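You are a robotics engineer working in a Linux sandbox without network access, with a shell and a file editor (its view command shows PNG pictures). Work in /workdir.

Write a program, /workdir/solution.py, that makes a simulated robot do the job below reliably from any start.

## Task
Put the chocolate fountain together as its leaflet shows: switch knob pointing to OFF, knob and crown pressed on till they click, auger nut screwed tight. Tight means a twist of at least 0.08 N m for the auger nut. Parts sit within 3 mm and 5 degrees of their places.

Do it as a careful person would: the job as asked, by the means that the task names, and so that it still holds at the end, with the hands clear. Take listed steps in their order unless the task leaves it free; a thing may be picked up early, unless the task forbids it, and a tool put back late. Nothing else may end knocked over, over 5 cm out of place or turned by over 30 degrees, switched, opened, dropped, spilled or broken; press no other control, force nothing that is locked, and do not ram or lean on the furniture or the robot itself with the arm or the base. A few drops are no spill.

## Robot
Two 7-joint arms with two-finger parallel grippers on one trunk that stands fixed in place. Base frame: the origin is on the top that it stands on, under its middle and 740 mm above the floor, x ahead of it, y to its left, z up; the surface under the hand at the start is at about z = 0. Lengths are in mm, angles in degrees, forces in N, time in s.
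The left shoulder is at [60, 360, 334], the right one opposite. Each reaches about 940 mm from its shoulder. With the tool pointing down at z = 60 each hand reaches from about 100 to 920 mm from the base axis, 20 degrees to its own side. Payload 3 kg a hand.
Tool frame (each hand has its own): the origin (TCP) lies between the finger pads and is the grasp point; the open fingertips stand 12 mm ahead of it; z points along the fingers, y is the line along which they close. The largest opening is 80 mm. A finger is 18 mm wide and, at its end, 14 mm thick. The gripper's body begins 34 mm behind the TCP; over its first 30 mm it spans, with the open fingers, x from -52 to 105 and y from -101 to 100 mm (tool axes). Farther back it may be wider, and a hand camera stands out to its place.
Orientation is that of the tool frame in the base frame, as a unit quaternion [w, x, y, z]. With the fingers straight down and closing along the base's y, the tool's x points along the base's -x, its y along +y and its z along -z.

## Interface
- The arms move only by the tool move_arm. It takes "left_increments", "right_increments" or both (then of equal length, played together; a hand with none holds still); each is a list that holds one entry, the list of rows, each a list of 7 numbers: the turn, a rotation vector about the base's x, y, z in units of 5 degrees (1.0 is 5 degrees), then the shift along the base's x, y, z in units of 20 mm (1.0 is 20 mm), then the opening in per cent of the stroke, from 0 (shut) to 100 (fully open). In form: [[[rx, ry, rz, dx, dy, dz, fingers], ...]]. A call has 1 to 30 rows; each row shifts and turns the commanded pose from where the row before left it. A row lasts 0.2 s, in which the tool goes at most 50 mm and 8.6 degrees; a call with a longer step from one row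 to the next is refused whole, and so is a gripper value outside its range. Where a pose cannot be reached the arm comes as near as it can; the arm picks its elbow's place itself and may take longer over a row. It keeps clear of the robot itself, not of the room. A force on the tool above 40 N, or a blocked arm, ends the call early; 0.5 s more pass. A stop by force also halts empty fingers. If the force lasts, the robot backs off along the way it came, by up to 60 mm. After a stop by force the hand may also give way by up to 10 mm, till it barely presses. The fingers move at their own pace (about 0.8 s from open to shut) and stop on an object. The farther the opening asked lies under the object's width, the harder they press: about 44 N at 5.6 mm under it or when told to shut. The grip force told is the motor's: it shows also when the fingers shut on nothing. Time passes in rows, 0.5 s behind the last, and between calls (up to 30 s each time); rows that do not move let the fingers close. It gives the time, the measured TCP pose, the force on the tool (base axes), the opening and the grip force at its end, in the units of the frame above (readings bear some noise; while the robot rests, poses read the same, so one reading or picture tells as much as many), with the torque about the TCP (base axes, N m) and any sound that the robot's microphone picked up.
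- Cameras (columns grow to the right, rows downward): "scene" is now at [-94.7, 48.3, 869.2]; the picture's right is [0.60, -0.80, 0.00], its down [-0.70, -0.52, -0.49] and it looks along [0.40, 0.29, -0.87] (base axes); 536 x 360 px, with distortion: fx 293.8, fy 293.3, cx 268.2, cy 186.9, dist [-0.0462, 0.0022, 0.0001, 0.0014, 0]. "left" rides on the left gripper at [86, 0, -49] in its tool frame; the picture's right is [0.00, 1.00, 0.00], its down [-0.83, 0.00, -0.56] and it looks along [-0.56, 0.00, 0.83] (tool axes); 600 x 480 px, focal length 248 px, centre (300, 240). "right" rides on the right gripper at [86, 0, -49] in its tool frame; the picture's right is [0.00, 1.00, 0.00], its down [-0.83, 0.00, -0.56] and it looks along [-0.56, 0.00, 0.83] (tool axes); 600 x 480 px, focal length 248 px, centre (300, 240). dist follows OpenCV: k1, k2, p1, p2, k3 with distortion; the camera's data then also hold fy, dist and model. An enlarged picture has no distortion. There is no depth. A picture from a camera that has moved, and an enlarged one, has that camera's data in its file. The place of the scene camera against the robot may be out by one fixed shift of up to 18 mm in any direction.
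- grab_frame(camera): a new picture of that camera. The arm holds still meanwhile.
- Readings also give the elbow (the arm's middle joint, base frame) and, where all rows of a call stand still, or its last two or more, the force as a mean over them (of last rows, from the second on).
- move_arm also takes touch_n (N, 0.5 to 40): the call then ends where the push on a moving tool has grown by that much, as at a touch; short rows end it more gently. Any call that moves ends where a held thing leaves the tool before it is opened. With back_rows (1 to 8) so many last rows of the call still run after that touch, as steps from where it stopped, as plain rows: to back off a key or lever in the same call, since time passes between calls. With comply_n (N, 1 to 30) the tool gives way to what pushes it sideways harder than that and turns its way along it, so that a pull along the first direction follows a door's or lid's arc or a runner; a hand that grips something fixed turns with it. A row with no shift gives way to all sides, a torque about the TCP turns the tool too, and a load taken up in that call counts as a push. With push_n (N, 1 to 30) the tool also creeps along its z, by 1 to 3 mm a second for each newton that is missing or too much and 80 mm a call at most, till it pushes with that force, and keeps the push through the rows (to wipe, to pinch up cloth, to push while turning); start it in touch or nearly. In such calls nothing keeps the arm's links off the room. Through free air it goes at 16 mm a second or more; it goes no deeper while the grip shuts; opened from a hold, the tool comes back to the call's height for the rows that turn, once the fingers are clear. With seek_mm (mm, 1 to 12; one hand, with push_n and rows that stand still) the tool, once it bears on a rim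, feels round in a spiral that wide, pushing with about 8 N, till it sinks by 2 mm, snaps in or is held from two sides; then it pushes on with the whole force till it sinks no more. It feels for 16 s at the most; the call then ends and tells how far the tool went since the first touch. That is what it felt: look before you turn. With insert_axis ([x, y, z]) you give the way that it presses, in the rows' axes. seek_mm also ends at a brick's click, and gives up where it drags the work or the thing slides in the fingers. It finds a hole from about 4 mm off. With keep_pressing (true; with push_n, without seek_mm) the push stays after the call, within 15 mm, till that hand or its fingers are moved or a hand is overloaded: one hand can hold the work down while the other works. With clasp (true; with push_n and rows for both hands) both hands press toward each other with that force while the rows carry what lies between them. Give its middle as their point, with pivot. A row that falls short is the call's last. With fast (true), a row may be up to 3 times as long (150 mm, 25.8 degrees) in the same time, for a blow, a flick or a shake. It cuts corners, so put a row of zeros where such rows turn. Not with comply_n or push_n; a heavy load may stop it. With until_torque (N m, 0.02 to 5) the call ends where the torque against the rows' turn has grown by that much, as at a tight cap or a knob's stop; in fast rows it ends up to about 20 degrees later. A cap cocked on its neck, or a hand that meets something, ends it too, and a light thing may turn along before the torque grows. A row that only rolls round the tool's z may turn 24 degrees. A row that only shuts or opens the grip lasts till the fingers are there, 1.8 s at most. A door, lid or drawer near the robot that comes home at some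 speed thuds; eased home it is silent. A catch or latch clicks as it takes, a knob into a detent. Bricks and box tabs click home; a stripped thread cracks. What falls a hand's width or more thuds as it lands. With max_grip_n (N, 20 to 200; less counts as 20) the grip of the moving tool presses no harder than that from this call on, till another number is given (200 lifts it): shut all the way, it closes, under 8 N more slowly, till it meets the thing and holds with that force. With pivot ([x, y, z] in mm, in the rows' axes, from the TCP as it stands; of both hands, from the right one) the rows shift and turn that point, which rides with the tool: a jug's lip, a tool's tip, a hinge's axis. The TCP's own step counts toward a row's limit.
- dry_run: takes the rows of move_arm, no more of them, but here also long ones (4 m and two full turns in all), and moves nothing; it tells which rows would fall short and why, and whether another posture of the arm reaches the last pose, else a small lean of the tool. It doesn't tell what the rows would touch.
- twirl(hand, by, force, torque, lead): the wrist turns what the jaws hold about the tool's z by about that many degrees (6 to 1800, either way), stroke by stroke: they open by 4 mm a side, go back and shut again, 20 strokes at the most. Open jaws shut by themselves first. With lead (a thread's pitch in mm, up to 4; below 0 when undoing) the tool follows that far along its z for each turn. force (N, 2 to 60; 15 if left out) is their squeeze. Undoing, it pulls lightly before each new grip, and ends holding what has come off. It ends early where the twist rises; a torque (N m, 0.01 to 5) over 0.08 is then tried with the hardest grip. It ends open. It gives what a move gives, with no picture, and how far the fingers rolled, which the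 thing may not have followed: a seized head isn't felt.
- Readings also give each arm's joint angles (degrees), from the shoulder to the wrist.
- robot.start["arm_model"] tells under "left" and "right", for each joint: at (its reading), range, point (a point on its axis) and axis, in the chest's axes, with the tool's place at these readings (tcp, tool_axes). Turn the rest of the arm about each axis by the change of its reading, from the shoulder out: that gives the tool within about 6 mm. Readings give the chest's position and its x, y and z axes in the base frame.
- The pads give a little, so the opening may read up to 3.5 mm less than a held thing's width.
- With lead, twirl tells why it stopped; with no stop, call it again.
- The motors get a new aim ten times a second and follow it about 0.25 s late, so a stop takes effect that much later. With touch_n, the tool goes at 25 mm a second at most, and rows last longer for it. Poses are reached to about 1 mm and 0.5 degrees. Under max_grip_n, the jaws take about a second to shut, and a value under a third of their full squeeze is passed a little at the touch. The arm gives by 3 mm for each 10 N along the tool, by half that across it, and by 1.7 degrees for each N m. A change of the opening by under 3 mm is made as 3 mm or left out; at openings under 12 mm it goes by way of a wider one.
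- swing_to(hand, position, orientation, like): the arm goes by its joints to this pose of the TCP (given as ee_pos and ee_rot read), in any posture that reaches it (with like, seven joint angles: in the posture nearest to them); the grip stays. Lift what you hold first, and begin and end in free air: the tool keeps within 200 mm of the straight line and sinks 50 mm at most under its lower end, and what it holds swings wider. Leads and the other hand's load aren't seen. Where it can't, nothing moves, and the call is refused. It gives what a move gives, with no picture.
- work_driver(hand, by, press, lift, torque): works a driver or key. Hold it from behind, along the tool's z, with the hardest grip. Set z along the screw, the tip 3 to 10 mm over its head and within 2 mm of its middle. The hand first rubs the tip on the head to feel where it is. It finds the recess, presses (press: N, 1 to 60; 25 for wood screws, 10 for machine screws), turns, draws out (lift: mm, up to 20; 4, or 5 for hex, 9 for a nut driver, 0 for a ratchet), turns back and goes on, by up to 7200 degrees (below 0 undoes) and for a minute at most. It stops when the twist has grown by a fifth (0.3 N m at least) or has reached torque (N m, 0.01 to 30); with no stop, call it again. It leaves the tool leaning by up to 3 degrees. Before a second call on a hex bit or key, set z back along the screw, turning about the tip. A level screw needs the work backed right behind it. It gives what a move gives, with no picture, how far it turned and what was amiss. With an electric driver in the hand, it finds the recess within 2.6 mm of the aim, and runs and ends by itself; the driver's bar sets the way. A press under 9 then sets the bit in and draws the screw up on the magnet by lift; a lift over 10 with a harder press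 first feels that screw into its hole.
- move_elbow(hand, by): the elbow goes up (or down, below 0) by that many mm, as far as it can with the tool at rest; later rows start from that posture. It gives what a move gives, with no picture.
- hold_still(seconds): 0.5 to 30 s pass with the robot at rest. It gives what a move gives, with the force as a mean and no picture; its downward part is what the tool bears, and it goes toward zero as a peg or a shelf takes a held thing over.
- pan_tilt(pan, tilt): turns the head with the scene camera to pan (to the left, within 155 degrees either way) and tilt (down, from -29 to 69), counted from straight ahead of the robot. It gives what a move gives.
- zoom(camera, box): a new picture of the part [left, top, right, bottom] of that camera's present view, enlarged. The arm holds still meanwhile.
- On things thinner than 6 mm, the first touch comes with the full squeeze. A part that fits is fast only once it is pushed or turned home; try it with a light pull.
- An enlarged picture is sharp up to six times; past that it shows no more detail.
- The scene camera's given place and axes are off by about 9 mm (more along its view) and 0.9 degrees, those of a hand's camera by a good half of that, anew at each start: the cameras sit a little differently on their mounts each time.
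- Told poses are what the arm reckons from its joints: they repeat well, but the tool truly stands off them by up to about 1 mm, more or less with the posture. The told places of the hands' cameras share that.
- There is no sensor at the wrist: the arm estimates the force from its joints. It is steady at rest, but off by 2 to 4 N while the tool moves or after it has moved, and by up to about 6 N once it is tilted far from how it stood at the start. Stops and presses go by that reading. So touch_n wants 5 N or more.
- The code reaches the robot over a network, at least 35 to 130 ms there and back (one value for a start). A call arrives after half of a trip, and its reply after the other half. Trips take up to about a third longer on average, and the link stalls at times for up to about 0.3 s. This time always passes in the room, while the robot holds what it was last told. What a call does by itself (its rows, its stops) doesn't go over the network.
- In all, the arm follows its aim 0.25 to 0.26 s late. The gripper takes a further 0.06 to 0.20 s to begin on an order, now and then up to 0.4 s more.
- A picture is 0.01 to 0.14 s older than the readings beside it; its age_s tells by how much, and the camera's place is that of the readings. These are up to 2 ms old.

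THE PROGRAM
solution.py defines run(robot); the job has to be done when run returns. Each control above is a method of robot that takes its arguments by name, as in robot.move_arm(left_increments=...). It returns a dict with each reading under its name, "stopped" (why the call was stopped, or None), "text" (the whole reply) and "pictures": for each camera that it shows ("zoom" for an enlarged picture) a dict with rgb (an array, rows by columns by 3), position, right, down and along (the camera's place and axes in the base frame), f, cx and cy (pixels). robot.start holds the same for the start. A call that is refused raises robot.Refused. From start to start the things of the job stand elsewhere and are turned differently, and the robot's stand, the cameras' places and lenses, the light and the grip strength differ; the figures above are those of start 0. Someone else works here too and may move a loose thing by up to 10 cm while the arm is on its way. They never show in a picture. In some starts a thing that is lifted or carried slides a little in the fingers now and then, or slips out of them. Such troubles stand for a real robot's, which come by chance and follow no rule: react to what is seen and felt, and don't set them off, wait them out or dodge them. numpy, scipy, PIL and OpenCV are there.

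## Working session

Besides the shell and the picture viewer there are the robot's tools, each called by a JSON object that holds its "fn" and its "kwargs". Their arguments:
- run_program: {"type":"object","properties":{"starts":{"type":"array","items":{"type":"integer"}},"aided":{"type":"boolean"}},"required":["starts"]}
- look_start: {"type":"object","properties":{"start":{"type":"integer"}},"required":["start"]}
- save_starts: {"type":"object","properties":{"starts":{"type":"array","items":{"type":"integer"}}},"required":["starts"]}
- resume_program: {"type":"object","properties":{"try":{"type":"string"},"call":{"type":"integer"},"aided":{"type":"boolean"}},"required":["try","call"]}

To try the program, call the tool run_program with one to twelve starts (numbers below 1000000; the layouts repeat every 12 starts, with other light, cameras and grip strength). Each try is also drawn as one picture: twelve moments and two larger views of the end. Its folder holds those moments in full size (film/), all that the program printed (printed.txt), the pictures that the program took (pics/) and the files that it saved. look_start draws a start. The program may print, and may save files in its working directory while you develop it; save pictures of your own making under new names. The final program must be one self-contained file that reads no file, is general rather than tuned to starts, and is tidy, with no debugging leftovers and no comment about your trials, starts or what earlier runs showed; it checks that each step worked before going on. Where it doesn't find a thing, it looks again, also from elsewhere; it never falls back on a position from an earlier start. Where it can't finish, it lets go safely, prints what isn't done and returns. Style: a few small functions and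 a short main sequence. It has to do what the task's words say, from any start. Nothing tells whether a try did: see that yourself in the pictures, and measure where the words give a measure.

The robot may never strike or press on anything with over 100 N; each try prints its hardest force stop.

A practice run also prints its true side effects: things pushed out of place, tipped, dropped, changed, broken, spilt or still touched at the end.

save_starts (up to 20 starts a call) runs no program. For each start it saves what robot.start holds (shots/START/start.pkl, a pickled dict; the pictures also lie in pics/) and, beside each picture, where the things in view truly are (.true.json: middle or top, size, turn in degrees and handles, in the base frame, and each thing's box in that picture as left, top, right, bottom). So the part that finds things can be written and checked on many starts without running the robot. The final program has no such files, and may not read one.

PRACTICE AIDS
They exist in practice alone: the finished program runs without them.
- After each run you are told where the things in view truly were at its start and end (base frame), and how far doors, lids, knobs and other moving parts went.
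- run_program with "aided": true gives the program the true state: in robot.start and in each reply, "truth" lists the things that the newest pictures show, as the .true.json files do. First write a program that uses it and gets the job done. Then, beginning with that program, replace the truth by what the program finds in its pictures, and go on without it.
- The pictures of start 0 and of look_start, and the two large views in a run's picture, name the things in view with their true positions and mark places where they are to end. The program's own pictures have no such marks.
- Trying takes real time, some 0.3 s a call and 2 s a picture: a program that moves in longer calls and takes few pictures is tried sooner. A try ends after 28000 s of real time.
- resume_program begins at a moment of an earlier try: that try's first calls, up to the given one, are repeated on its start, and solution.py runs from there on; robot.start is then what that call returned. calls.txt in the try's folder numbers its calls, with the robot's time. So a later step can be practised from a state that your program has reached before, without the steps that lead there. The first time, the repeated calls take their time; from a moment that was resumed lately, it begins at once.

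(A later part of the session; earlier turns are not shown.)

```bash
cd /workdir; cat src/3_arm.py src/4_vision.py
```

```text
# ---------------------------------------------------------------- an arm

HAND = np.array([[0, y, z, r] for y in (-80, -40, 0, 40, 80) for z, r in ((-56, 23), (-85, 29))]      # as balls
                + [[x, side * y, z, r] for side in (-1, 1) for x, y, z, r in
                   ((0, 88, -47, 14), (-34, 14, -66, 22), (92, 10, -56, 18), (0, 65, -125, 26))]
                + [[58, 0, -78, 12], [0, 0, -130, 46], [0, 0, -180, 48], [0, 0, -235, 48]], float)
EASY = 0, 0, 0, 140, 0, 40, 0       # a plain posture, with the elbow up
PALM = 34.                  # how far the palm lies behind the TCP
PEDESTAL = (97, 102), (135, 87), (300, 64)       # height and radius of what the hand must avoid at an arm's foot
LEAFLETS = 488., 54.        # the leaflets' stands: x of their foot, and their slope
BRINK = 340.                # beyond this x the hand has little room between the fountain and the leaflets
NEIGHBOUR = 15., 140.       # the next job's things lie right of this y and are up to this high


def finger_balls(opening):
    return [[0, side * (opening / 2 + y), z, r] for side in (-1, 1) for y, z, r in ((8, 3, 10), (13, -20, 12))]


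class Arm:
    """One arm: its readings, its kinematics, and its simple moves."""

    def __init__(self, robot, side):
        self.robot, self.side = robot, side
        model, chest = robot.start['arm_model'][side], np.array(robot.start['chest position'])
        self.zero, self.limits = np.array(model['at']), np.array(model['range'])
        self.points, self.axes = np.array(model['point']) + chest, np.array(model['axis'])
        self.tool = shift(*model['tcp'] + chest)
        self.tool[:3, :3] = Rotation.from_matrix(np.transpose(model['tool_axes'])).as_matrix()
        self.clicked = False
        self.read(robot.start)
        self.aim, self.opening = self.pose, 80.
        self.mount = inv(self.pose) @ camera_pose(robot.start['pictures'][side])
        self.correction = np.eye(4)     # from the camera's told pose to its true one
        self.part, self.held = None, None       # what the hand holds, and its pose in the tool frame

    def read(self, reply):
        w, x, y, z = reply[self.side + '_ee_rot']
        self.pose = shift(*reply[self.side + '_ee_pos'])
        self.pose[:3, :3] = Rotation.from_quat([x, y, z, w]).as_matrix()
        self.joints = np.array(reply[self.side + '_joint angles'])
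        self.force = np.array(reply[self.side + '_wrist_force'])
        self.gap = reply[self.side + '_finger_gap']
        self.clicked |= any(sound in (reply.get('heard') or '') for sound in ('snap', 'click'))
        return reply

    def links(self, postures):
        """For each posture: the tool's pose, and a point on each joint's axis and its direction."""
        link = np.tile(np.eye(4), (len(postures), 1, 1))
        points, axes = [], []
        for point, axis, angles in zip(self.points, self.axes, (postures - self.zero).T):
            points.append(apply(link, point[None])[:, 0])
            axes.append(link[:, :3, :3] @ axis)
            link = link @ shift(*point) @ nudges(np.outer(angles, [0, 0, 0, *axis])) @ shift(*-point)
        return link @ self.tool, np.stack(points, 1), np.stack(axes, 1)

    def guess(self, poses):
        """The plain posture with the first joint turned toward each pose and the last one rolled to it."""
        postures = np.tile(np.array(EASY, float), (len(poses), 1))
        now, wanted = ((pose[:, :2, 3] - self.points[0, :2]) @ [1, 1j] for pose in (self.links(postures)[0], poses))
        postures[:, 0] += np.angle(wanted / now, deg=True) * self.axes[0, 2]
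        roll = yaw_of((inv(self.links(postures)[0]) @ poses).transpose(1, 2, 0))
        postures[:, 6] += roll * np.sign(self.axes[6] @ self.tool[:3, 2])
        middle = self.limits.mean(1)
        return (postures - middle + 180) % 360 + middle - 180

    def solve(self, poses, postures, rounds=35):
        """Inverse kinematics from these starting postures; also tells which of them arrived."""
        low, high = self.limits[:, 0] + 3, self.limits[:, 1] - 3
        for _ in range(rounds):
            tools, points, axes = self.links(postures)
            offset, spin = difference(tools, poses)
            error = np.c_[offset / 200, np.radians(spin)]
            slopes = np.concatenate([np.cross(axes, tools[:, None, :3, 3] - points) / 200, axes], 2)
            for _ in range(2):
                stiffness = slopes.transpose(0, 2, 1) @ slopes + 1e-3 * np.eye(6)
                step = np.degrees(slopes @ np.linalg.solve(stiffness, error[..., None]))[..., 0]
                slopes[np.where(step < 0, postures <= low, postures >= high)] = 0
            step *= 25 / np.maximum(25, np.abs(step).max(1, keepdims=True))
            postures = np.clip(postures + step, low, high)
        return postures, norm(error, axis=1) < 2e-3

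    def balls(self, postures, ignore=()):
        """The arm as balls (x, y, z, radius): its fixed end, and its wrist, hand, fingers and load."""
        tools, points, axes = self.links(postures)
        shoulder, elbow, wrist = points[:, 0], points[:, 3], points[:, 5]
        forearm = axes[:, 4] * np.sign(np.sum(axes[:, 4] * (elbow - wrist), 1, keepdims=True))
        upper = [(shoulder, 60), (shoulder - [0, 0, 70], 60)]
        upper += [(shoulder + side * 72 * axes[:, 1], 60) for side in (-1, 1)]
        upper += [(shoulder + share * (elbow - shoulder), 66) for share in (0.35, 0.7)]
        upper += [(elbow + side * 50 * axes[:, 3], 60) for side in (-1, 1)]
        lower = [(wrist + along * forearm, 58) for along in (0, 90, 180, 270)]
        lower += [(wrist + side * 60 * axes[:, 5], 48) for side in (-1, 1)]
        carried = finger_balls(self.opening)
        if self.part and self.part not in ignore:
            size = min(self.part.radius, self.part.height / 2)
            rim = [(*polar(self.part.radius - size, a), z) for a in range(0, 360, 45)
                   for z in np.linspace(size, self.part.height - size, 3)]
            carried += [[*point, size] for point in apply(self.held, np.unique(np.round(rim), axis=0))]
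        hand = np.r_[HAND, carried]

        def stack(balls):
            return np.stack([np.c_[centre, np.full(len(centre), radius)] for centre, radius in balls], 1)
        on_tool = np.dstack([apply(tools, hand[:, :3]), np.tile(hand[:, 3], (len(tools), 1))])
        return stack(upper), np.concatenate([stack(lower), on_tool], 1)

    def rows(self, path, speed=0):
        """The rows that lead through these poses; without a speed, one long row for each."""
        rows = []
        for start, end, speed in zip([self.aim, *path], path, np.broadcast_to(speed, len(path))):
            offset, spin = difference(start, end)
            count = int(np.ceil(max(1, 5 * norm(offset) / speed, norm(spin) / min(8.4, speed / 8)))) if speed else 1
            rows += [[*(spin / count / 5).tolist(), *(offset / count / 20).tolist(), self.opening / 0.8]] * count
        return rows

    def move(self, *path, speed=120., **options):
        """Go straight from pose to pose; returns the last reply."""
        rows = self.rows(path, speed)
        for first in range(0, len(rows), 30):
            reply = self.read(self.robot.move_arm(**{self.side + '_increments': [rows[first:first + 30]]}, **options))
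            if reply['stopped']:
                self.aim = self.pose
                if self.part and 'left the tool' in reply['stopped']:
                    part, self.part = self.part, None
                    raise Stuck(f'the {part.name} slipped out of the fingers')
                return reply
        lag = np.concatenate(difference(np.eye(4), inv(path[-1]) @ self.pose))
        self.aim = path[-1] @ nudges(lag * 0.4 * (norm(self.force) < 6))      # in free air, learn from the readings
        return reply

    def can_move(self, *path):
        try:
            return 'short' not in self.robot.dry_run(**{self.side + '_increments': [self.rows(path)]})['text']
        except self.robot.Refused:
            return False

    def fingers(self, opening, **options):
        self.opening = float(opening)
        return self.move(self.aim, **options)


# ---------------------------------------------------------------- planning

def ball_gaps(these, those):
    """For each posture, the least distance between two sets of balls."""
    distances = norm(these[:, :, None, :3] - those[:, None, :, :3], axis=3)
    return (distances - these[:, :, None, 3] - those[:, None, :, 3]).min((1, 2))


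def off_leaflets(points):
    """How far these points lie in front of the leaflets."""
    foot, slope = LEAFLETS[0], np.radians(LEAFLETS[1])
    return np.maximum((foot - points[..., 0]) * np.sin(slope) + points[..., 2] * np.cos(slope), points[..., 2] - 280)


def clearance(cell, arm, postures, ignore=()):
    """For each posture, how far the arm and its load stay from each other thing, and how high above the table."""
    upper, lower = arm.balls(postures, ignore)
    x, y, z, radius = np.moveaxis(lower, 2, 0)
    gaps = [off_leaflets(lower), np.maximum(y - NEIGHBOUR[0], z - NEIGHBOUR[1]),
            np.where(np.arange(z.shape[1]) < len(HAND) + 6, z - 4, np.inf)]        # fingers and load may touch the table
    posts = [(0, 0, 900, 60)] + [(*each.points[0, :2], *step) for each in (cell.left, cell.right) for step in PEDESTAL]
    gaps += [np.hypot(np.maximum(np.hypot(x - px, y - py) - size, 0), np.maximum(z - top, 0))
             for px, py, top, size in posts]
    gaps += [part.distances(pose, lower[..., :3]).min(2) for part, pose in cell.where.items() if part not in ignore]
    other = cell.left if arm is cell.right else cell.right
    own = [ball_gaps(lower[:, 4:], upper[:, :4]),
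           ball_gaps(np.concatenate([upper, lower], 1), np.concatenate(other.balls(other.joints[None], ignore), 1))]
    return np.r_[(np.array(gaps) - radius).min(2), own].T, (z - radius).min(1)


def plan(cell, arm, options, ignore=(), bias=0.):
    """Rank options, each a chain of tool poses that the arm is to pass.

    Returns (cost, index of the option, posture at its first pose) for those that are possible, best first.
    """
    if not len(options):
        return []
    options = np.array(options)
    which, cost = np.arange(len(options)), np.zeros(len(options)) + bias
    postures = arm.guess(options[:, -1])
    for step in reversed(range(options.shape[1])):
        postures, arrived = arm.solve(options[which, step], postures, 25)
        gap = np.concatenate([clearance(cell, arm, some, ignore)[0].min(1)
                              for some in np.array_split(postures, len(postures) // 150 + 1)])
        slack = np.minimum(postures - arm.limits[:, 0], arm.limits[:, 1] - postures).min(1)
        cost += [3, 15, 6] @ np.maximum(0, [30 - gap, 10 - gap, 10 - slack]) / options.shape[1]
        good = arrived & (gap > 2) & np.isfinite(cost) & (np.abs(postures[:, [2, 4]]) < [30, 70]).all(1)
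        postures, cost, which = postures[good], cost[good], which[good]
        if not good.any():
            return []
    cost += 0.15 * np.abs(postures - arm.joints).max(1) + np.abs(postures[:, [2, 4]]) @ [0.5, 0.2]
    return [(cost[i], which[i], postures[i]) for i in np.argsort(cost)]


def least_costs(cell, arm, groups, ignore=(), bias=0.):
    """For each of these equally large groups of chains, the cost of its best chain."""
    costs = np.full(len(groups), np.inf)
    for cost, index, _ in plan(cell, arm, [chain for group in groups for chain in group], ignore, bias)[::-1]:
        costs[index // len(groups[0])] = cost
    return costs


def route(cell, arm, goal):
    """Postures that lead to `goal` well clear of things, an empty hand high and a load low: a lazy roadmap search."""
    def risks(postures):
        gaps, lowest = clearance(cell, arm, postures)
        tools = arm.links(postures)[0]
        possible = (gaps > least).all(1) & (lowest > 5) & (tools[:, 2, 2] < flattest)
        if arm.part:
            exposure = np.abs(lowest - 35) / 150 + np.maximum(0, tools[:, 0, 3] - BRINK) / 50
        else:
            exposure = 0.4 * np.maximum(0, 1 - lowest / 150)
        return np.where(possible, 0.1 + 3 * np.maximum(0, 1 - gaps.min(1) / 45) ** 2 + exposure, np.inf)

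    ends = np.array([arm.joints, goal])
    least = np.minimum(8, clearance(cell, arm, ends)[0].min(0) - 1.5)
    flattest = max(-0.45, *arm.links(ends)[0][:, 2, 2] + 0.15)
    between = ends[0] + cell.rng.uniform(0, 1, (130, 1)).round(1) * (ends[1] - ends[0])
    tools = arm.links(between)[0]
    tools[:, :3, 3] += cell.rng.uniform([-90, -90, 0], [120, 90, 250], (130, 3)) * cell.rng.uniform(0.2, 1.2, (130, 1))
    tools[:45, 2, 3] = arm.links(ends)[0][:, 2, 3].min()
    between = arm.solve(tools, between, 6)[0]
    between[:, 3] = np.minimum(between[:, 3], max(165, *ends[:, 3]))
    nodes = np.r_[ends, between]
    places, risk = arm.links(nodes)[0][:, :3, 3], risks(nodes)
    turning = np.abs(nodes[:, None] - nodes).max(2) + 20
    spans = norm(places[:, None] - places, axis=2) + 1
    costs = turning + spans * ((risk[:, None] + risk) / 2 + spans / 250)       # guesses, till a leg has been checked
    costs[0, 1], known = turning[0, 1], set()
    while len(known) < 600:
        lengths, before = dijkstra(costs, indices=0, return_predecessors=True)
        if np.isinf(lengths[1]):
            break
        path = [1]
        while path[0]:
            path.insert(0, before[path[0]])
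        legs = list(zip(path, path[1:]))
        if known.issuperset(legs):
            step = max(6.5, sum(turning[leg] for leg in legs) / 22)
            return np.concatenate([np.linspace(nodes[a], nodes[b], int((turning[a, b] - 20) / step) + 2)[1:]
                                   for a, b in legs])
        for a, b in set(legs) - known:
            postures = np.linspace(nodes[a], nodes[b], 20)
            length = norm(np.diff(arm.links(postures)[0][:, :3, 3], axis=0), axis=1).sum() + 1
            costs[a, b] = turning[a, b] + length * risks(postures).mean()
        known.update(legs)
    return None


def reach(cell, arm, options, ignore=(), bias=0.):
    """Go by a clear way to the first pose of the best of these chains (see plan); returns which chain it is."""
    for _, index, posture in (plan(cell, arm, options, ignore, bias) * 3)[:8]:
        way, chain = route(cell, arm, posture), options[index]
        if way is not None and arm.can_move(*(path := arm.links(way)[0][:-1]), *chain):
            speeds = np.clip(10 * clearance(cell, arm, np.r_[way, way[-1:]])[0].min(1), 100, 240)
            if arm.move(*path, chain[0], chain[0], speed=speeds)['stopped']:
                raise Stuck(f'the {arm.side} arm was stopped on its way')
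            return index
    raise OutOfReach(f'the {arm.side} arm cannot reach the place')


# ---------------------------------------------------------------- seeing

def camera_pose(picture):
    pose = shift(*picture['position'])
    pose[:3, :3] = Rotation.from_matrix(np.c_[picture['right'], picture['down'], picture['along']]).as_matrix()
    return pose


def sample(image, pixels, how=cv2.INTER_LINEAR):
    pixels = pixels.astype(np.float32)
    return np.concatenate([cv2.remap(image, block[..., 0], block[..., 1], how)
                           for block in np.array_split(pixels, len(pixels) // 30000 + 1)])


class View:
    """A picture of a hand camera, with the hand's pose and the picture's edges and tints."""

    def __init__(self, arm, picture):
        self.told = camera_pose(picture)
        self.camera, self.tool, self.gap = self.told @ arm.correction, self.told @ inv(arm.mount), arm.gap
        self.focal, self.centre = picture['f'], np.array([picture['cx'], picture['cy']]) - 0.5
        self.image = cv2.GaussianBlur(np.sqrt(picture['rgb'].astype(np.float32) * 255), (0, 0), 0.8)
        dx, dy = (cv2.Sobel(self.image, -1, *order) / 8 for order in ((1, 0), (0, 1)))
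        self.noise = np.sqrt(np.median((dx * dx + dy * dy).sum(2)))
        thin = cv2.Canny(np.int16(28 * dx), np.int16(28 * dy), 13 + 32 * self.noise, 16 + 48 * self.noise, L2gradient=True)
        across = np.arctan2(2 * (dx * dy).sum(2), (dx * dx - dy * dy).sum(2))
        self.distances = np.array([cv2.distanceTransform(np.uint8(thin * np.cos(across - angle) < 190), cv2.DIST_L2, 3)
                                   for angle in np.arange(12) * np.pi / 6])       # to the next edge of each direction
        tints = np.log(self.image + 1) @ np.float32([[2 / 3, 2, 1], [2 / 3, -2, 1], [2 / 3, 0, -2]])
        self.tints = tints - np.median(tints[:len(tints) // 2], (0, 1))            # lighter, redder, yellower

    def project(self, points):
        local = apply(inv(self.camera), points)
        return self.centre + self.focal * local[..., :2] / np.maximum(local[..., 2:], 1)

    def normals(self, points, tangents):
        along = self.project(points + 0.1 * tangents) - self.project(points)
        return along[..., ::-1] * [1, -1] / (norm(along, axis=-1, keepdims=True) + 1e-9)

    def inside(self, pixels):
        return np.all((pixels > 4) & (pixels < np.array(self.image.shape[1::-1]) - 5), -1)

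    def behind_hand(self, rays):
        x, y, z = np.moveaxis(apply(inv(self.tool), rays), -1, 0)
        x, y = np.abs(x), np.abs(y) - self.gap / 2
        return ((x < 11) & (y > -1) & (y < 16) & (z < 13.5) | (x < 13) & (y > 3) & (y < 29) & (z < -5)
                | (x < 25) & (z < -32)).any(-1)

    def outline(self, part, pose, edges, scene):
        """The points and tangents of these edges that the camera can see, in the part's frame."""
        eye = self.camera[:3, 3]
        points, tangents = map(np.concatenate, zip(*(edge((inv(pose) @ self.camera)[:3, 3]) for edge in edges)))
        placed = apply(pose, points)
        rays = placed[:, None] + np.geomspace(0.003, 0.9, 150)[:, None] * (eye - placed)[:, None]
        hidden = self.behind_hand(rays) | ~self.inside(self.project(placed))
        for other, other_pose in {**scene, part: pose}.items():
            x, y, z = np.moveaxis(apply(inv(other_pose), rays), 2, 0)
            grow = -0.3 if other is part else 0.3
            for at_x, at_y, low, high, out0, out1, in0, in1 in other.solids:
                radius, share = np.hypot(x - at_x, y - at_y), (z - low) / (high - low)
                hidden |= ((z > low + 0.2) & (z < high - 0.2) & (radius < out0 + share * (out1 - out0) + grow)
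                           & (radius > (in0 + share * (in1 - in0) - grow if in0 else -1))).any(1)
        return points[~hidden], tangents[~hidden]

    def near(self, poses, points, tangents, tolerance):
        """For each pose and each point of an outline, whether an edge runs along it within about so many pixels."""
        poses = np.float32(inv(self.camera) @ poses)[:, :3]
        x, y, z = np.moveaxis(poses @ np.float32(np.c_[points, np.ones(len(points))].T), 1, 0)
        u, v, w = np.moveaxis(poses[..., :3] @ np.float32(tangents.T), 1, 0)
        direction = np.rint(np.arctan2(v * z - y * w, u * z - x * w) * np.float32(12 / np.pi) + 6).astype(int) % 12
        column, row = (np.rint(middle + self.focal * side / np.maximum(z, 1)).astype(int).clip(0, size - 1)
                       for side, middle, size in zip((x, y), self.centre.tolist(), self.image.shape[1::-1]))
        return 1 / (1 + (self.distances[direction, row, column] / tolerance) ** 2)

    def off_tint(self, spots, radius, z, *tint):
        """For each spot, how far the colours on a ring around it are from this tint."""
        pixels = self.project(spots[:, None] + np.c_[*polar(radius, np.arange(0, 360, 30)), np.full(12, z)])
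        return np.where(self.inside(pixels), norm((sample(self.tints, pixels) - tint) * [0.35, 1.2, 1.2], axis=2), 1)

    def gauge(self, pose, points, tangents, reach):
        """Find the strongest edge across each point of an outline; returns how far off them it lies, by its pose."""
        placed = apply(pose, points)
        pixels, normals = self.project(placed), self.normals(placed, tangents @ pose[:3, :3].T)
        unit = max(1, 0.2 * self.focal / norm(placed - self.camera[:3, 3], axis=1).mean())      # a pixel, or 0.2 mm
        steps = np.arange(-reach * unit - 1, reach * unit + 1.1, 0.5)
        profile = sample(self.image, pixels[:, None] + steps[:, None] * normals[:, None], cv2.INTER_CUBIC)
        slope = norm(profile[:, 2:] - profile[:, :-2], axis=2)
        peaks = np.where((slope[:, 1:-1] >= slope[:, :-2]) & (slope[:, 1:-1] >= slope[:, 2:]), slope[:, 1:-1], 0)
        best, each = (peaks * (1 - 0.5 * np.abs(steps[2:-2]) / reach / unit)).argmax(1), np.arange(len(points))
        before, peak, after = (slope[each, best + k] for k in range(3))
        offset = steps[2:-2][best] + np.clip(0.25 * (before - after) / (before - 2 * peak + after - 1e-6), -0.5, 0.5)
        seen = peaks[each, best] > 0.8 + 2 * self.noise
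        return lambda pose: np.where(
            seen, (np.sum((self.project(apply(pose, points)) - pixels) * normals, 1) - offset) / unit, 9)


def look(arm, part=None, pose=None, margin=0.):
    """Take a picture: the whole view, or enlarged to the part's edges with a margin in mm."""
    if part is None:
        return View(arm, arm.robot.grab_frame(camera=arm.side)['pictures'][arm.side])
    lens = arm.robot.start['pictures'][arm.side]
    size = np.array(lens['rgb'].shape[1::-1]) / 2
    relative = inv(arm.pose @ arm.mount @ arm.correction) @ pose
    local = apply(relative, np.concatenate([edge(inv(relative)[:3, 3])[0] for edge in [*part.edges, *part.marks]]))
    local[:, 2] = np.maximum(local[:, 2], 10)
    low, high = ((size + lens['f'] * (local[:, :2] + side * margin) / local[:, 2:]).clip(0, 2 * size)
                 for side in (-1, 1))
    low, high = low.min(0), high.max(0)
    half = size * np.clip(((high - low) / size).max() / 2, 1 / 6, 1)
    middle = np.clip((low + high) / 2, half, 2 * size - half)
    box = np.r_[middle - half, middle + half].round().astype(int).tolist()
    return View(arm, arm.robot.zoom(camera=arm.side, box=box)['pictures']['zoom'])


def outlines(views, part, pose, edges, scene):
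    """The views that show some of these edges, each with the points and tangents that it shows."""
    shown = [(view, *view.outline(part, pose, edges, scene)) for view in views]
    return [each for each in shown if len(each[1]) >= 8]


def search(views, part, pose, edges, ranges, scene, pivot=np.eye(4)):
    """Coarse-to-fine search within these ranges (shifts and turns at the pivot): the best pose and its score."""
    def moved(steps):
        return pose @ pivot @ nudges(steps * ranges) @ inv(pivot)

    def slopes_in(view, points, tangents):
        placed = apply(pose, points)
        motion = view.project(apply(moved(np.eye(6) / 100), points)) - view.project(placed)
        return np.sum(100 * motion * view.normals(placed, tangents @ pose[:3, :3].T), 2)

    shown = [(view, *(values[::len(values) * len(views) // 200 + 1] for values in outline))
             for view, *outline in outlines(views, part, pose, edges, scene)]
    if not shown:
        return pose, -1.
    slopes, rng = np.hstack([slopes_in(*each) for each in shown]), np.random.default_rng(0)
    stiffness, count = slopes @ slopes.T / slopes.shape[1], 20 * 2 ** np.count_nonzero(ranges)
    steps = rng.uniform(-1, 1, (4 * count, 1, 6)) * rng.uniform(0, 1, (4 * count, 1, 1)) ** 0.4
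    tolerances = np.geomspace(1.5 + np.trace(stiffness) ** 0.5 / 12, 1.5, 7)
    for survivors, tolerance in zip((160, 80, 40, 20, 10, 5, 1), tolerances):
        poses = moved(steps.reshape(-1, 6))
        scores = np.hstack([view.near(poses, *outline, tolerance) for view, *outline in shown]).mean(1)
        scores = scores.reshape(steps.shape[:2]) - 0.02 * ((steps * np.sign(ranges)) ** 2).sum(2)
        best = np.argsort(-scores.max(1))[:survivors]
        parents = steps[best, scores[best].argmax(1)]
        spread = inv(stiffness / (0.6 * tolerance) ** 2 + 12 * np.eye(6))
        steps = rng.multivariate_normal(np.zeros(6), spread, (len(best), 2 * count // len(best) + 1))
        steps[:, 0] = 0
        steps = np.clip(parents[:, None] + steps, -1.3, 1.3)
    return moved(parents[0]), scores.max()


def adjust(views, part, pose, edges, leeway, scene, pivot=np.eye(4)):
    """Least-squares fit of a pose to the pictures' edges; also tells what share of the outline lies on them.

    The leeway tells how far each shift and turn at the pivot may plausibly go.
    """
    def moved(values):
        return pose @ pivot @ nudges(values * leeway) @ inv(pivot)

    def misfits(values):
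        return np.concatenate([gauge(moved(values)) for gauge in gauges])

    values = np.zeros(6)
    for reach in (4, 2.5):
        now = moved(values)
        gauges = [view.gauge(now, *outline, reach) for view, *outline in outlines(views, part, now, edges, scene)]
        if not gauges:
            return pose, 0.
        values = least_squares(lambda v: np.r_[misfits(v), v], values, loss='cauchy', f_scale=reach / 3).x
    return moved(values), np.mean(1 / (1 + (misfits(values) / 1.5) ** 4))


def fit(views, part, pose, ranges, leeway, scene, pivot=np.eye(4)):
    """Where the part is in these views, within these ranges of `pose`; the last range is for its own turn."""
    slight = 0 < ranges[5] < 10
    edges = [*part.edges, *part.marks] if slight else part.edges
    pose = search(views, part, pose, [*edges, *part.rough], [*ranges[:5], ranges[5] * slight], scene, pivot)[0]
    pose, share = adjust(views, part, pose, edges, [*leeway[:5], 0], scene, pivot)
    if part.marks and ranges[5]:
        span = min(ranges[5], 30)
        pose = max((search(views, part, pose @ turn(z=angle), part.marks, [0, 0, 0, 0, 0, span], scene)
                    for angle in range(span - ranges[5], ranges[5], 2 * span)), key=lambda found: found[1])[0]
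        pose, share = adjust(views, part, pose, [*part.edges, *part.marks], [*leeway[:5], 3], scene, pivot)
    return pose, share


def doubt(part, pose, scene):
    """How unlikely a pose is, as the part would float there or be sunk in the table or in other things."""
    middle = shift(z=part.height / 2)
    core = apply(pose @ middle, 0.9 * apply(inv(middle), part.rims))
    gaps, height = gaps_to(scene, core), min(apply(pose, part.rims)[:, 2].min(), off_leaflets(core).min() + 8)
    sunk, afloat, buried = -height - 3, min(height, gaps.min(), 20) - 10, np.mean(gaps == 0) - 0.15
    return np.maximum(0, [sunk / 50, afloat / 50, buried]).sum() + tilt_of(pose) / 3000


def any_way_up(views, part, point, scene):
    """The pose of a part that lies about this point, however it is turned, and how well it fits there."""
    def refine(pose, ranges):
        pose = fit(views, part, pose, ranges, [2] * 5, scene, middle)[0]
        edges = [*part.edges, *part.rough, *(part.marks if ranges[5] else ())]
        counts = [len(view.outline(part, pose, edges, scene)[0]) for view in views]
        shares = [adjust([view], part, pose, edges, [1] * 6, scene, middle)[1] for view in views]
        return np.dot(counts, shares) / max(sum(counts), 40) - doubt(part, pose, scene), pose

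    middle, reach = shift(z=part.height / 2), 8 + 0.6 * part.size
    found = []
    for tilt, count in (0, 1), (40, 6), (90, 10), (140, 6), (180, 1):
        for heading in np.arange(count) * 360 / count:
            pose = shift(*point) @ turn(z=heading) @ turn(y=tilt) @ inv(middle)
            pose = search(views, part, pose, [*part.edges, *part.rough], [reach] * 3 + [25, 25, 0], {}, middle)[0]
            found.append(refine(pose, [reach / 4] * 3 + [8, 8, 0]))
    found = [refine(pose, [2, 2, 2, 2, 2, 180]) for _, pose in sorted(found, key=lambda each: each[0])[-4:]]
    return max(found, key=lambda each: each[0])[::-1]


def scan(views, part, spots):
    """How much each spot looks like the part standing there, in each view."""
    scores = np.zeros((len(views), len(spots)))
    for view, score in zip(views, scores):
        eye = view.camera[:3, 3]
        penalty = np.median(view.off_tint(spots, *part.skin), 1) if part.skin else np.zeros(len(spots))
        likely = penalty < 0.3
        if likely.any():
            away = (eye - spots[likely])[:, :2]
            poses = nudges(np.c_[spots[likely], 0 * away, np.degrees(np.arctan2(away[:, 1], away[:, 0]))])
            typical = shift(eye[0] + 60, eye[1] + 60, spots[0, 2]) @ turn(z=225)
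            points, tangents = view.outline(part, typical, [*part.edges, *part.rough], {})
            some = np.linspace(0, len(points) - 1, 70).round().astype(int)
            score[likely] = view.near(poses, points[some], tangents[some], 2.2).mean(1) - penalty[likely]
    return scores
```

```bash
cd /workdir; sed -n 1,345p src/5_job.py
```

```text
# ---------------------------------------------------------------- finding the parts

PARKING = {'left': shift(200, 780, 350) @ pointing_down(60), 'right': shift(400, -260, 400) @ pointing_down(0)}
LOOKOUTS = [shift(325, y, 325) @ pointing_down(0, -20) for y in (270, 480, 720)]
SLIDES = [5, 1.5, 7, 4, 14, 8], [6, 2, 13, 6, 14, 25]      # how far a part may slide in the fingers: a little, a lot
SPOTS = np.array(list(product(np.arange(-20, 490, 4.), np.arange(50, 1000, 4.), [0.])))


class Cell:
    """The robot, where the parts are known to be, and which of them are mounted."""

    def __init__(self, robot):
        self.robot, self.rng = robot, np.random.default_rng(0)
        self.left, self.right = Arm(robot, 'left'), Arm(robot, 'right')
        self.where, self.mounted, self.fastened = {}, list(FIXED), set()
        self.views, self.before = [], []        # the latest survey, and the first one of this step

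    def room(self, ignore=()):
        """For each of the SPOTS, how far it is from the leaflets and the known parts."""
        return np.min([LEAFLETS[0] - SPOTS[:, 0]]
                      + [norm(SPOTS[:, :2] - apply(pose, np.array([[x, y, 0]]))[:, :2], axis=1) - outer
                         for part, pose in self.where.items() if part not in ignore
                         for x, y, _, _, outer, *_ in part.solids], 0)

    def place_base(self, pose):
        self.where.update({part: pose @ shift(*part.seat) for part in FIXED})

    def seat(self, part):
        """Where a part belongs."""
        return upright(self.where[part.onto], part.seat[2])

    def threaded(self, part):
        """Whether a loose part is somewhere on the way down to its seat."""
        return part.onto is not None and norm((self.where[part] - self.seat(part))[:2, 3]) < 15

    def lowered(self, part):
        """Whether a loose part is on its seat, or so near it that it may be pressed, screwed or tapped home."""
        rise = self.where[part][2, 3] - part.seat[2]
        return self.threaded(part) and abs(rise) < (25 if part in TIERS else part.snug + 2.5)

    def others(self, part):
        return {other: pose for other, pose in self.where.items() if other is not part}

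    def scene(self, arm):
        """Everything that may hide an edge from this arm's camera."""
        return {**self.where, arm.part: arm.pose @ arm.held} if arm.part else self.where


def park(cell, arm):
    if norm((arm.pose - PARKING[arm.side])[:3, 3]) > 5:
        reach(cell, arm, [[PARKING[arm.side]]])


def overlook(cell, arm, point, heading):
    """Bring the hand to a point or above it, as upright as it can, heading that far from straight outward."""
    outward = shift(*point) @ turn(z=np.degrees(np.arctan2(*(point - arm.points[0])[1::-1])))
    ways = list(product((0, 40, 80, 130), (0, 12, 24, 36, 48), (0, -30, 30, -60, 60)))
    reach(cell, arm, [[outward @ shift(z=z) @ turn(y=lean) @ pointing_down(heading + angle)] for z, lean, angle in ways],
          bias=np.abs(ways) @ [2, 3, 2])


def locate(cell, part, z=0.):
    """Find a standing part in the survey pictures; None if they do not show it."""
    spots = SPOTS[cell.room() > 0.6 * part.radius] + [0, 0, z]
    scores = scan(cell.views, part, spots)
    merit = [0.3, 0.7] @ np.sort(scores, 0)[-2:]
    best = merit.argmax()
    if merit[best] < 0.45:
        return None
    return fit([cell.views[scores[:, best].argmax()]], part, shift(*spots[best]), [4, 4, 0, 0, 0, 180],
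               [2, 2, 0, 0, 0], cell.where)[0]


def survey(cell, spread=0.):
    """Look over the table and note what stands on it; `spread` varies the places to look from."""
    arm, views = cell.left, {}
    for index in (0, 1, 2) if arm.pose[1, 3] < 480 else (2, 1, 0):
        aside = shift(*spread * cell.rng.uniform([0, -70, 0], [60, 70, 70]))
        reach(cell, arm, [[aside @ LOOKOUTS[index] @ turn(z=spread * cell.rng.uniform(-25, 25))]])
        views[index] = look(arm)
    known, cell.where, cell.views = cell.where, {}, [views[index] for index in range(3)]
    shown = BASIN if BASIN in cell.mounted else BASE
    pose = locate(cell, shown, shown.seat[2])
    if pose is None or shown in known and norm((pose - known[shown])[:2, 3]) < 15:
        cell.where = {part: known[part] for part in cell.mounted if part in known}
    elif shown is BASE:
        cell.where = {part: pose @ shift(*part.seat) for part in cell.mounted}
    else:
        cell.where = {part: shift(*(pose - known[BASIN])[:2, 3]) @ known[part] for part in cell.mounted}
    for part in (BASIN, LARGE, MEDIUM, SMALL, TOWER, STAND, CROWN, NUT, KNOB):
        if part not in cell.mounted and (pose := locate(cell, part)) is not None:
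            cell.where[part] = pose
    if AUGER not in cell.mounted and STAND in cell.where:
        cell.where[AUGER] = cell.where[STAND] @ shift(z=12)


def newcomers(cell, part):
    """The places where the survey shows the most change since the step began."""
    points = np.concatenate([SPOTS + [0, 0, z] for z in range(12, 230, 8)])
    votes = []
    for old, new in zip(cell.before, cell.views):
        change = norm(np.array([new.tints - old.tints, new.tints]) * [0.35, 1.2, 1.2], axis=3).min(0).clip(0, 0.25)
        change = cv2.GaussianBlur(cv2.erode(change, np.ones((3, 3))), (0, 0), 0.35 * part.size)
        pixels = new.project(points)
        votes.append(sample(change, pixels[:, None])[:, 0] * new.inside(pixels))
    merit = [0.1, 0.6, 0.3] @ np.sort(votes, 0) * (1 - points[:, 2] / 600)
    for _ in range(5):
        best = points[merit.argmax()]
        yield best
        merit[norm(points - best, axis=1) < 1.5 * part.size + 25] = 0


def rummage(cell, arm, part, hints):
    """Look closely, at these poses and wherever something has changed, for a part that may lie any way up."""
    middle, best, needed = shift(z=part.height / 2), None, 0.62
    for point in [*((pose @ middle)[:3, 3] for pose in hints if pose is not None), *newcomers(cell, part)]:
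        views = []
        for heading in -90, 90:
            with suppress(OutOfReach):
                overlook(cell, arm, point + [0, 0, 50 + part.size], heading)
                views.append(look(arm, part, shift(*point) @ inv(middle), part.size))
        if views:
            pose, share = any_way_up(views, part, point, cell.others(part))
            if share > needed:
                best, needed = pose, share
            if share > 0.72:
                break
    cell.where.pop(part, None)
    if best is not None:
        cell.where[part] = upright(best, best[2, 3]) if tilt_of(best) < 3 else best


def find(cell, arm, part):
    """Survey the table for a part; after a mishap, or if it does not show, search on."""
    last = cell.where.get(part)
    arm.fingers(80)
    survey(cell)
    if cell.before and part is not BASE:
        rummage(cell, arm, part, [last, cell.where.get(part)])
    cell.before = cell.before or cell.views
    for _ in range(2):
        if part not in cell.where:
            survey(cell, 1)
    if part not in cell.where:
        raise Stuck(f'the {part.name} is not to be seen')


def examine(cell, arm, part, ranges, leeway=(2, 2, 1, 0, 0)):
    """Measure a part's pose in an enlarged picture."""
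    view = look(arm, part, cell.where[part], max(ranges[:3]) + 2)
    pose, share = fit([view], part, cell.where[part], ranges, leeway, cell.scene(arm))
    if share < 0.6:
        raise Stuck(f'the {part.name} is not where it was expected')
    cell.where[part] = pose
    return view


def calibrate(cell, arm):
    """Find how the camera truly sits on the hand: seen from all sides, the base must come out at one place."""
    start, sightings = cell.where[BASE][:3, 3].copy(), []
    for height, heading in (110, -90), (110, 90), (230, 90), (230, -90):
        overlook(cell, arm, start + [0, 0, height], heading)
        view = examine(cell, arm, BASE, [25, 25, 20, 0, 0, 15], (9, 9, 9, 0, 0))
        sightings.append((view.told, inv(view.camera) @ cell.where[BASE]))

    def scatter(values):
        places = [(told @ nudges(values[:6]) @ local)[:3, 3] - [*values[6:], 0] for told, local in sightings]
        return np.r_[np.ravel(places), values[:3] / 60, values[3:6] / 3]

    result = least_squares(scatter, [0] * 6 + [*start[:2]])
    if np.abs(result.fun).max() > 2:
        raise Stuck('the base moved while the camera was being calibrated')
    arm.correction = nudges(result.x[:6])
    mean = np.mean([told @ arm.correction @ local for told, local in sightings], 0)
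    cell.place_base(shift(*result.x[6:]) @ turn(z=yaw_of(mean)))


# ---------------------------------------------------------------- handling

@dataclass
class Grips:
    holds: np.ndarray       # poses of the tool in the part's frame
    costs: np.ndarray
    width: float            # of the part between the fingers


def approach(part, pose, grip):
    """The tool clear of the part, above it if it stands and else drawn back, and the tool at this grip."""
    tool = pose @ grip
    if tilt_of(pose) < 5 and tilt_of(grip) > 120:
        return [shift(z=part.height - part.grip_z + 37) @ tool, tool]
    return [tool @ shift(z=-45), tool]


def lowest(cell, part, held):
    """The tool's pose with the part on its seat, or as near to it as the auger's tip lets the palm come."""
    tool = cell.seat(part) @ inv(held)
    if AUGER in cell.mounted:
        tool[2, 3] = max(tool[2, 3], cell.where[AUGER][2, 3] + AUGER.height + 2 - PALM)
    return tool


def feeds(cell, part, held):
    """For each way that the part fits: the tool drawn aside to see the seat, above the seat, and on it."""
    chains = []
    for angle in np.arange(0, 360, part.period or 30):
        above = shift(z=part.travel + 12) @ cell.seat(part) @ turn(z=angle) @ inv(held)
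        aside = shift(*-(part.radius + 12) * (part is not BASIN) * above[:2, 0], 25) @ above
        chains.append([aside, above, shift(z=3) @ lowest(cell, part, held @ turn(z=-angle))])
    return chains


def beneath(cell, part):
    return [other for other in cell.mounted if other.seat[:2] == part.seat[:2]]


def ring(part, lean):
    """Grips from all round a standing part, in its frame, with the hand leaning that far from its axis."""
    return [shift(z=part.grip_z) @ pointing_down(heading, -lean) @ shift(z=-lean / 11)
            for heading in range(0, 360, 60 if part is BASIN else 6 if lean > 40 else 15)]


def mounting_grips(cell, arm, part):
    """The grips by which the arm can mount a part, and what each costs."""
    holds, costs = [], []
    for lean in (lean for lean in (0, 8, 19, 31) if lean <= part.lean):
        grips = ring(part, lean)
        groups = [feeds(cell, part, inv(grip)) for grip in (grips if part.period else grips[:1])]
        holds += grips
        costs += [*np.full(len(grips), 1.5 * lean) + 2 * least_costs(cell, arm, groups, [part, *beneath(cell, part)])]
    return Grips(np.array(holds)[np.isfinite(costs)], np.array(costs)[np.isfinite(costs)], part.width)


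def moving_grips(part):
    """The grips by which a standing part may be moved."""
    leans = (0, 8) if part is BASIN else (0, 8, 19, 31, 41, 48, 55)
    holds, costs = zip(*((grip, 1.5 * lean) for lean in leans for grip in ring(part, lean)))
    return Grips(np.array(holds), np.array(costs), part.width)


def rescuing_grips(part, pose, handle):
    """The grips from above on one handle of a part that lies anyhow; best those by which it can be stood up."""
    uphill = np.degrees(np.arctan2(pose[2, 1], pose[2, 0]))
    tools = pose @ handle.holds(uphill + np.arange(0, 360, 18), np.arange(-180, 180, 7.5))
    tools = tools[tools[:, 2, 2] < -0.3]
    tips = np.array(list(product((-9, 9), (-handle.width / 2 - 20, handle.width / 2 + 20), [12])))
    lifts = np.maximum(0, 2 - apply(tools, tips)[..., 2].min(1))
    tools[:, 2, 3] += lifts
    holds, hand = inv(pose) @ tools, np.r_[HAND, finger_balls(handle.width + 12)]
    balls = apply(holds, hand[:, :3])
    free = (part.distances(np.eye(4), balls).min(2) > hand[:, 3]).all(1) & (lifts < 8)
    heights = np.dstack([balls[..., 2], norm(balls[..., :2], axis=2)]) @ polar(1, part.steady) - hand[:, 3]
    stands = heights[:, :len(HAND)].min(1) > 10
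    costs = 1.5 * np.degrees(np.arccos(-holds[:, 2, 2].clip(-1, 1))) + 150 * ~stands + 5 * lifts
    return Grips(holds[free], costs[free], handle.width)


def level_grips(part, pose):
    """Grips with level jaws from all sides: good enough to move a small part, however it comes to sit in them."""
    x, y, z = (pose @ shift(z=part.height / 2))[:3, 3]
    ways = np.array(list(product(range(0, 360, 10), range(-50, 51, 10))))
    tools = [shift(x, y, max(z, 13)) @ pointing_down(*way) @ shift(z=-3) for way in ways]
    return Grips(inv(pose) @ tools, np.abs(ways[:, 1]), np.hypot(2 * part.radius, part.height) - 4)


def hover(cell, arm, part, grips, lift=None):
    """Bring the open hand over a part and, if it stands, look closely; returns the grip that the hand is set for."""
    arm.fingers(grips.width + 12)
    z = cell.where[part][2, 3]
    for turned in (15,) if part is BASE else (180, 15) if part.period else (0,):
        chains = [approach(part, cell.where[part], grip) for grip in grips.holds]
        if lift is not None:
            chains = [[clear, tool, lift @ tool] for clear, tool in chains]
        grip = grips.holds[reach(cell, arm, chains, [part], grips.costs)]
        if tilt_of(cell.where[part]) > 1 or arm is cell.right:      # its camera is not calibrated
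            break
        examine(cell, arm, part, [10, 10, 0, 0, 0, turned])
        cell.where[part][2, 3] = z
    return grip


def grasp(cell, arm, part, grips, lift=None):
    """Grip a part in the best of these ways that leave room for the lift; failing that, draw the hand back."""
    grip = hover(cell, arm, part, grips, lift)
    clear, tool = approach(part, cell.where[part], grip)
    arm.move(clear)
    if arm.move(tool, speed=25, touch_n=7)['stopped']:
        arm.move(arm.aim @ shift(z=-1), speed=10)
    if norm(difference(arm.pose, tool)[0]) < 6:
        arm.fingers(0)
    if not 0.8 < arm.gap < grips.width + 7:
        arm.fingers(grips.width + 12)
        arm.move(clear, speed=40)
        raise Stuck(f'the fingers did not get hold of the {part.name}')
    arm.part, arm.held, arm.clicked = part, inv(arm.aim) @ cell.where[part], False


def way_out(cell, part):
    """The shift that lifts a part free: straight up if that way is clear, and so high that a fallen one can swing."""
    pose = cell.where[part]
    if cell.threaded(part):
        return shift(z=part.seat[2] + part.travel + 20 - pose[2, 3])
    rise = part.height - part.grip_z + 37 + 1.5 * part.radius * (tilt_of(pose) > 30)
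    if BASIN in cell.mounted and norm((pose - cell.where[BASIN])[:2, 3]) < BASIN.radius + part.radius:
        rise = max(rise, BASIN.seat[2] + BASIN.height + 15 + (resting(part, pose) - pose)[2, 3])
    ways = [(*polar(slant * rise, angle), rise) for slant in (0, 0.3, 0.6) for angle in range(0, 360, 45)]
    swept = apply(pose, part.rims) + np.linspace(np.multiply(ways, 0.1), ways, 12)[:, :, None]
    return shift(*ways[gaps_to(cell.others(part), swept).min(2).clip(0, 4).sum(0).argmax()])


def pick(cell, arm, part, grips):
    """Grip a part and lift it free."""
    lift = way_out(cell, part)
    grasp(cell, arm, part, grips, lift)
    del cell.where[part]
    arm.move(*[lift @ arm.aim] * 2, speed=max(40, lift[2, 3] / 2))


def pick_anyhow(cell, arm, part):
    """Pick a part up by the first of its handles that the hand can get at; tells whether there was one."""
    pose = cell.where[part]
    choices = [moving_grips(part)] if tilt_of(pose) < 30 else []
    choices += [rescuing_grips(part, pose, handle) for handle in part.handles]
    choices += [level_grips(part, pose)] if part in (KNOB, CROWN, NUT) else []
    for grips in choices:
        with suppress(OutOfReach):
            pick(cell, arm, part, grips)
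            break
    if arm.part and tilt_of(pose) > 30:
        with suppress(Stuck):
            check_hold(arm)
    return arm.part is part


def swings(arm):
    """The ways that the held part may have swung round: about the pads, and flat onto a wall between them."""
    walls = [handle for handle in arm.part.handles if handle.radius and abs(handle.width - arm.gap) < 8]
    helds = inv(walls[0].holds([0], [0])) if walls else [arm.held]
    helds = [turn(y=angle) @ held for held in helds for angle in range(-180, 180, 20)]
    return [held for held in helds if apply(held, arm.part.rims)[:, 2].min() > -PALM - 15]


def check_hold(arm):
```

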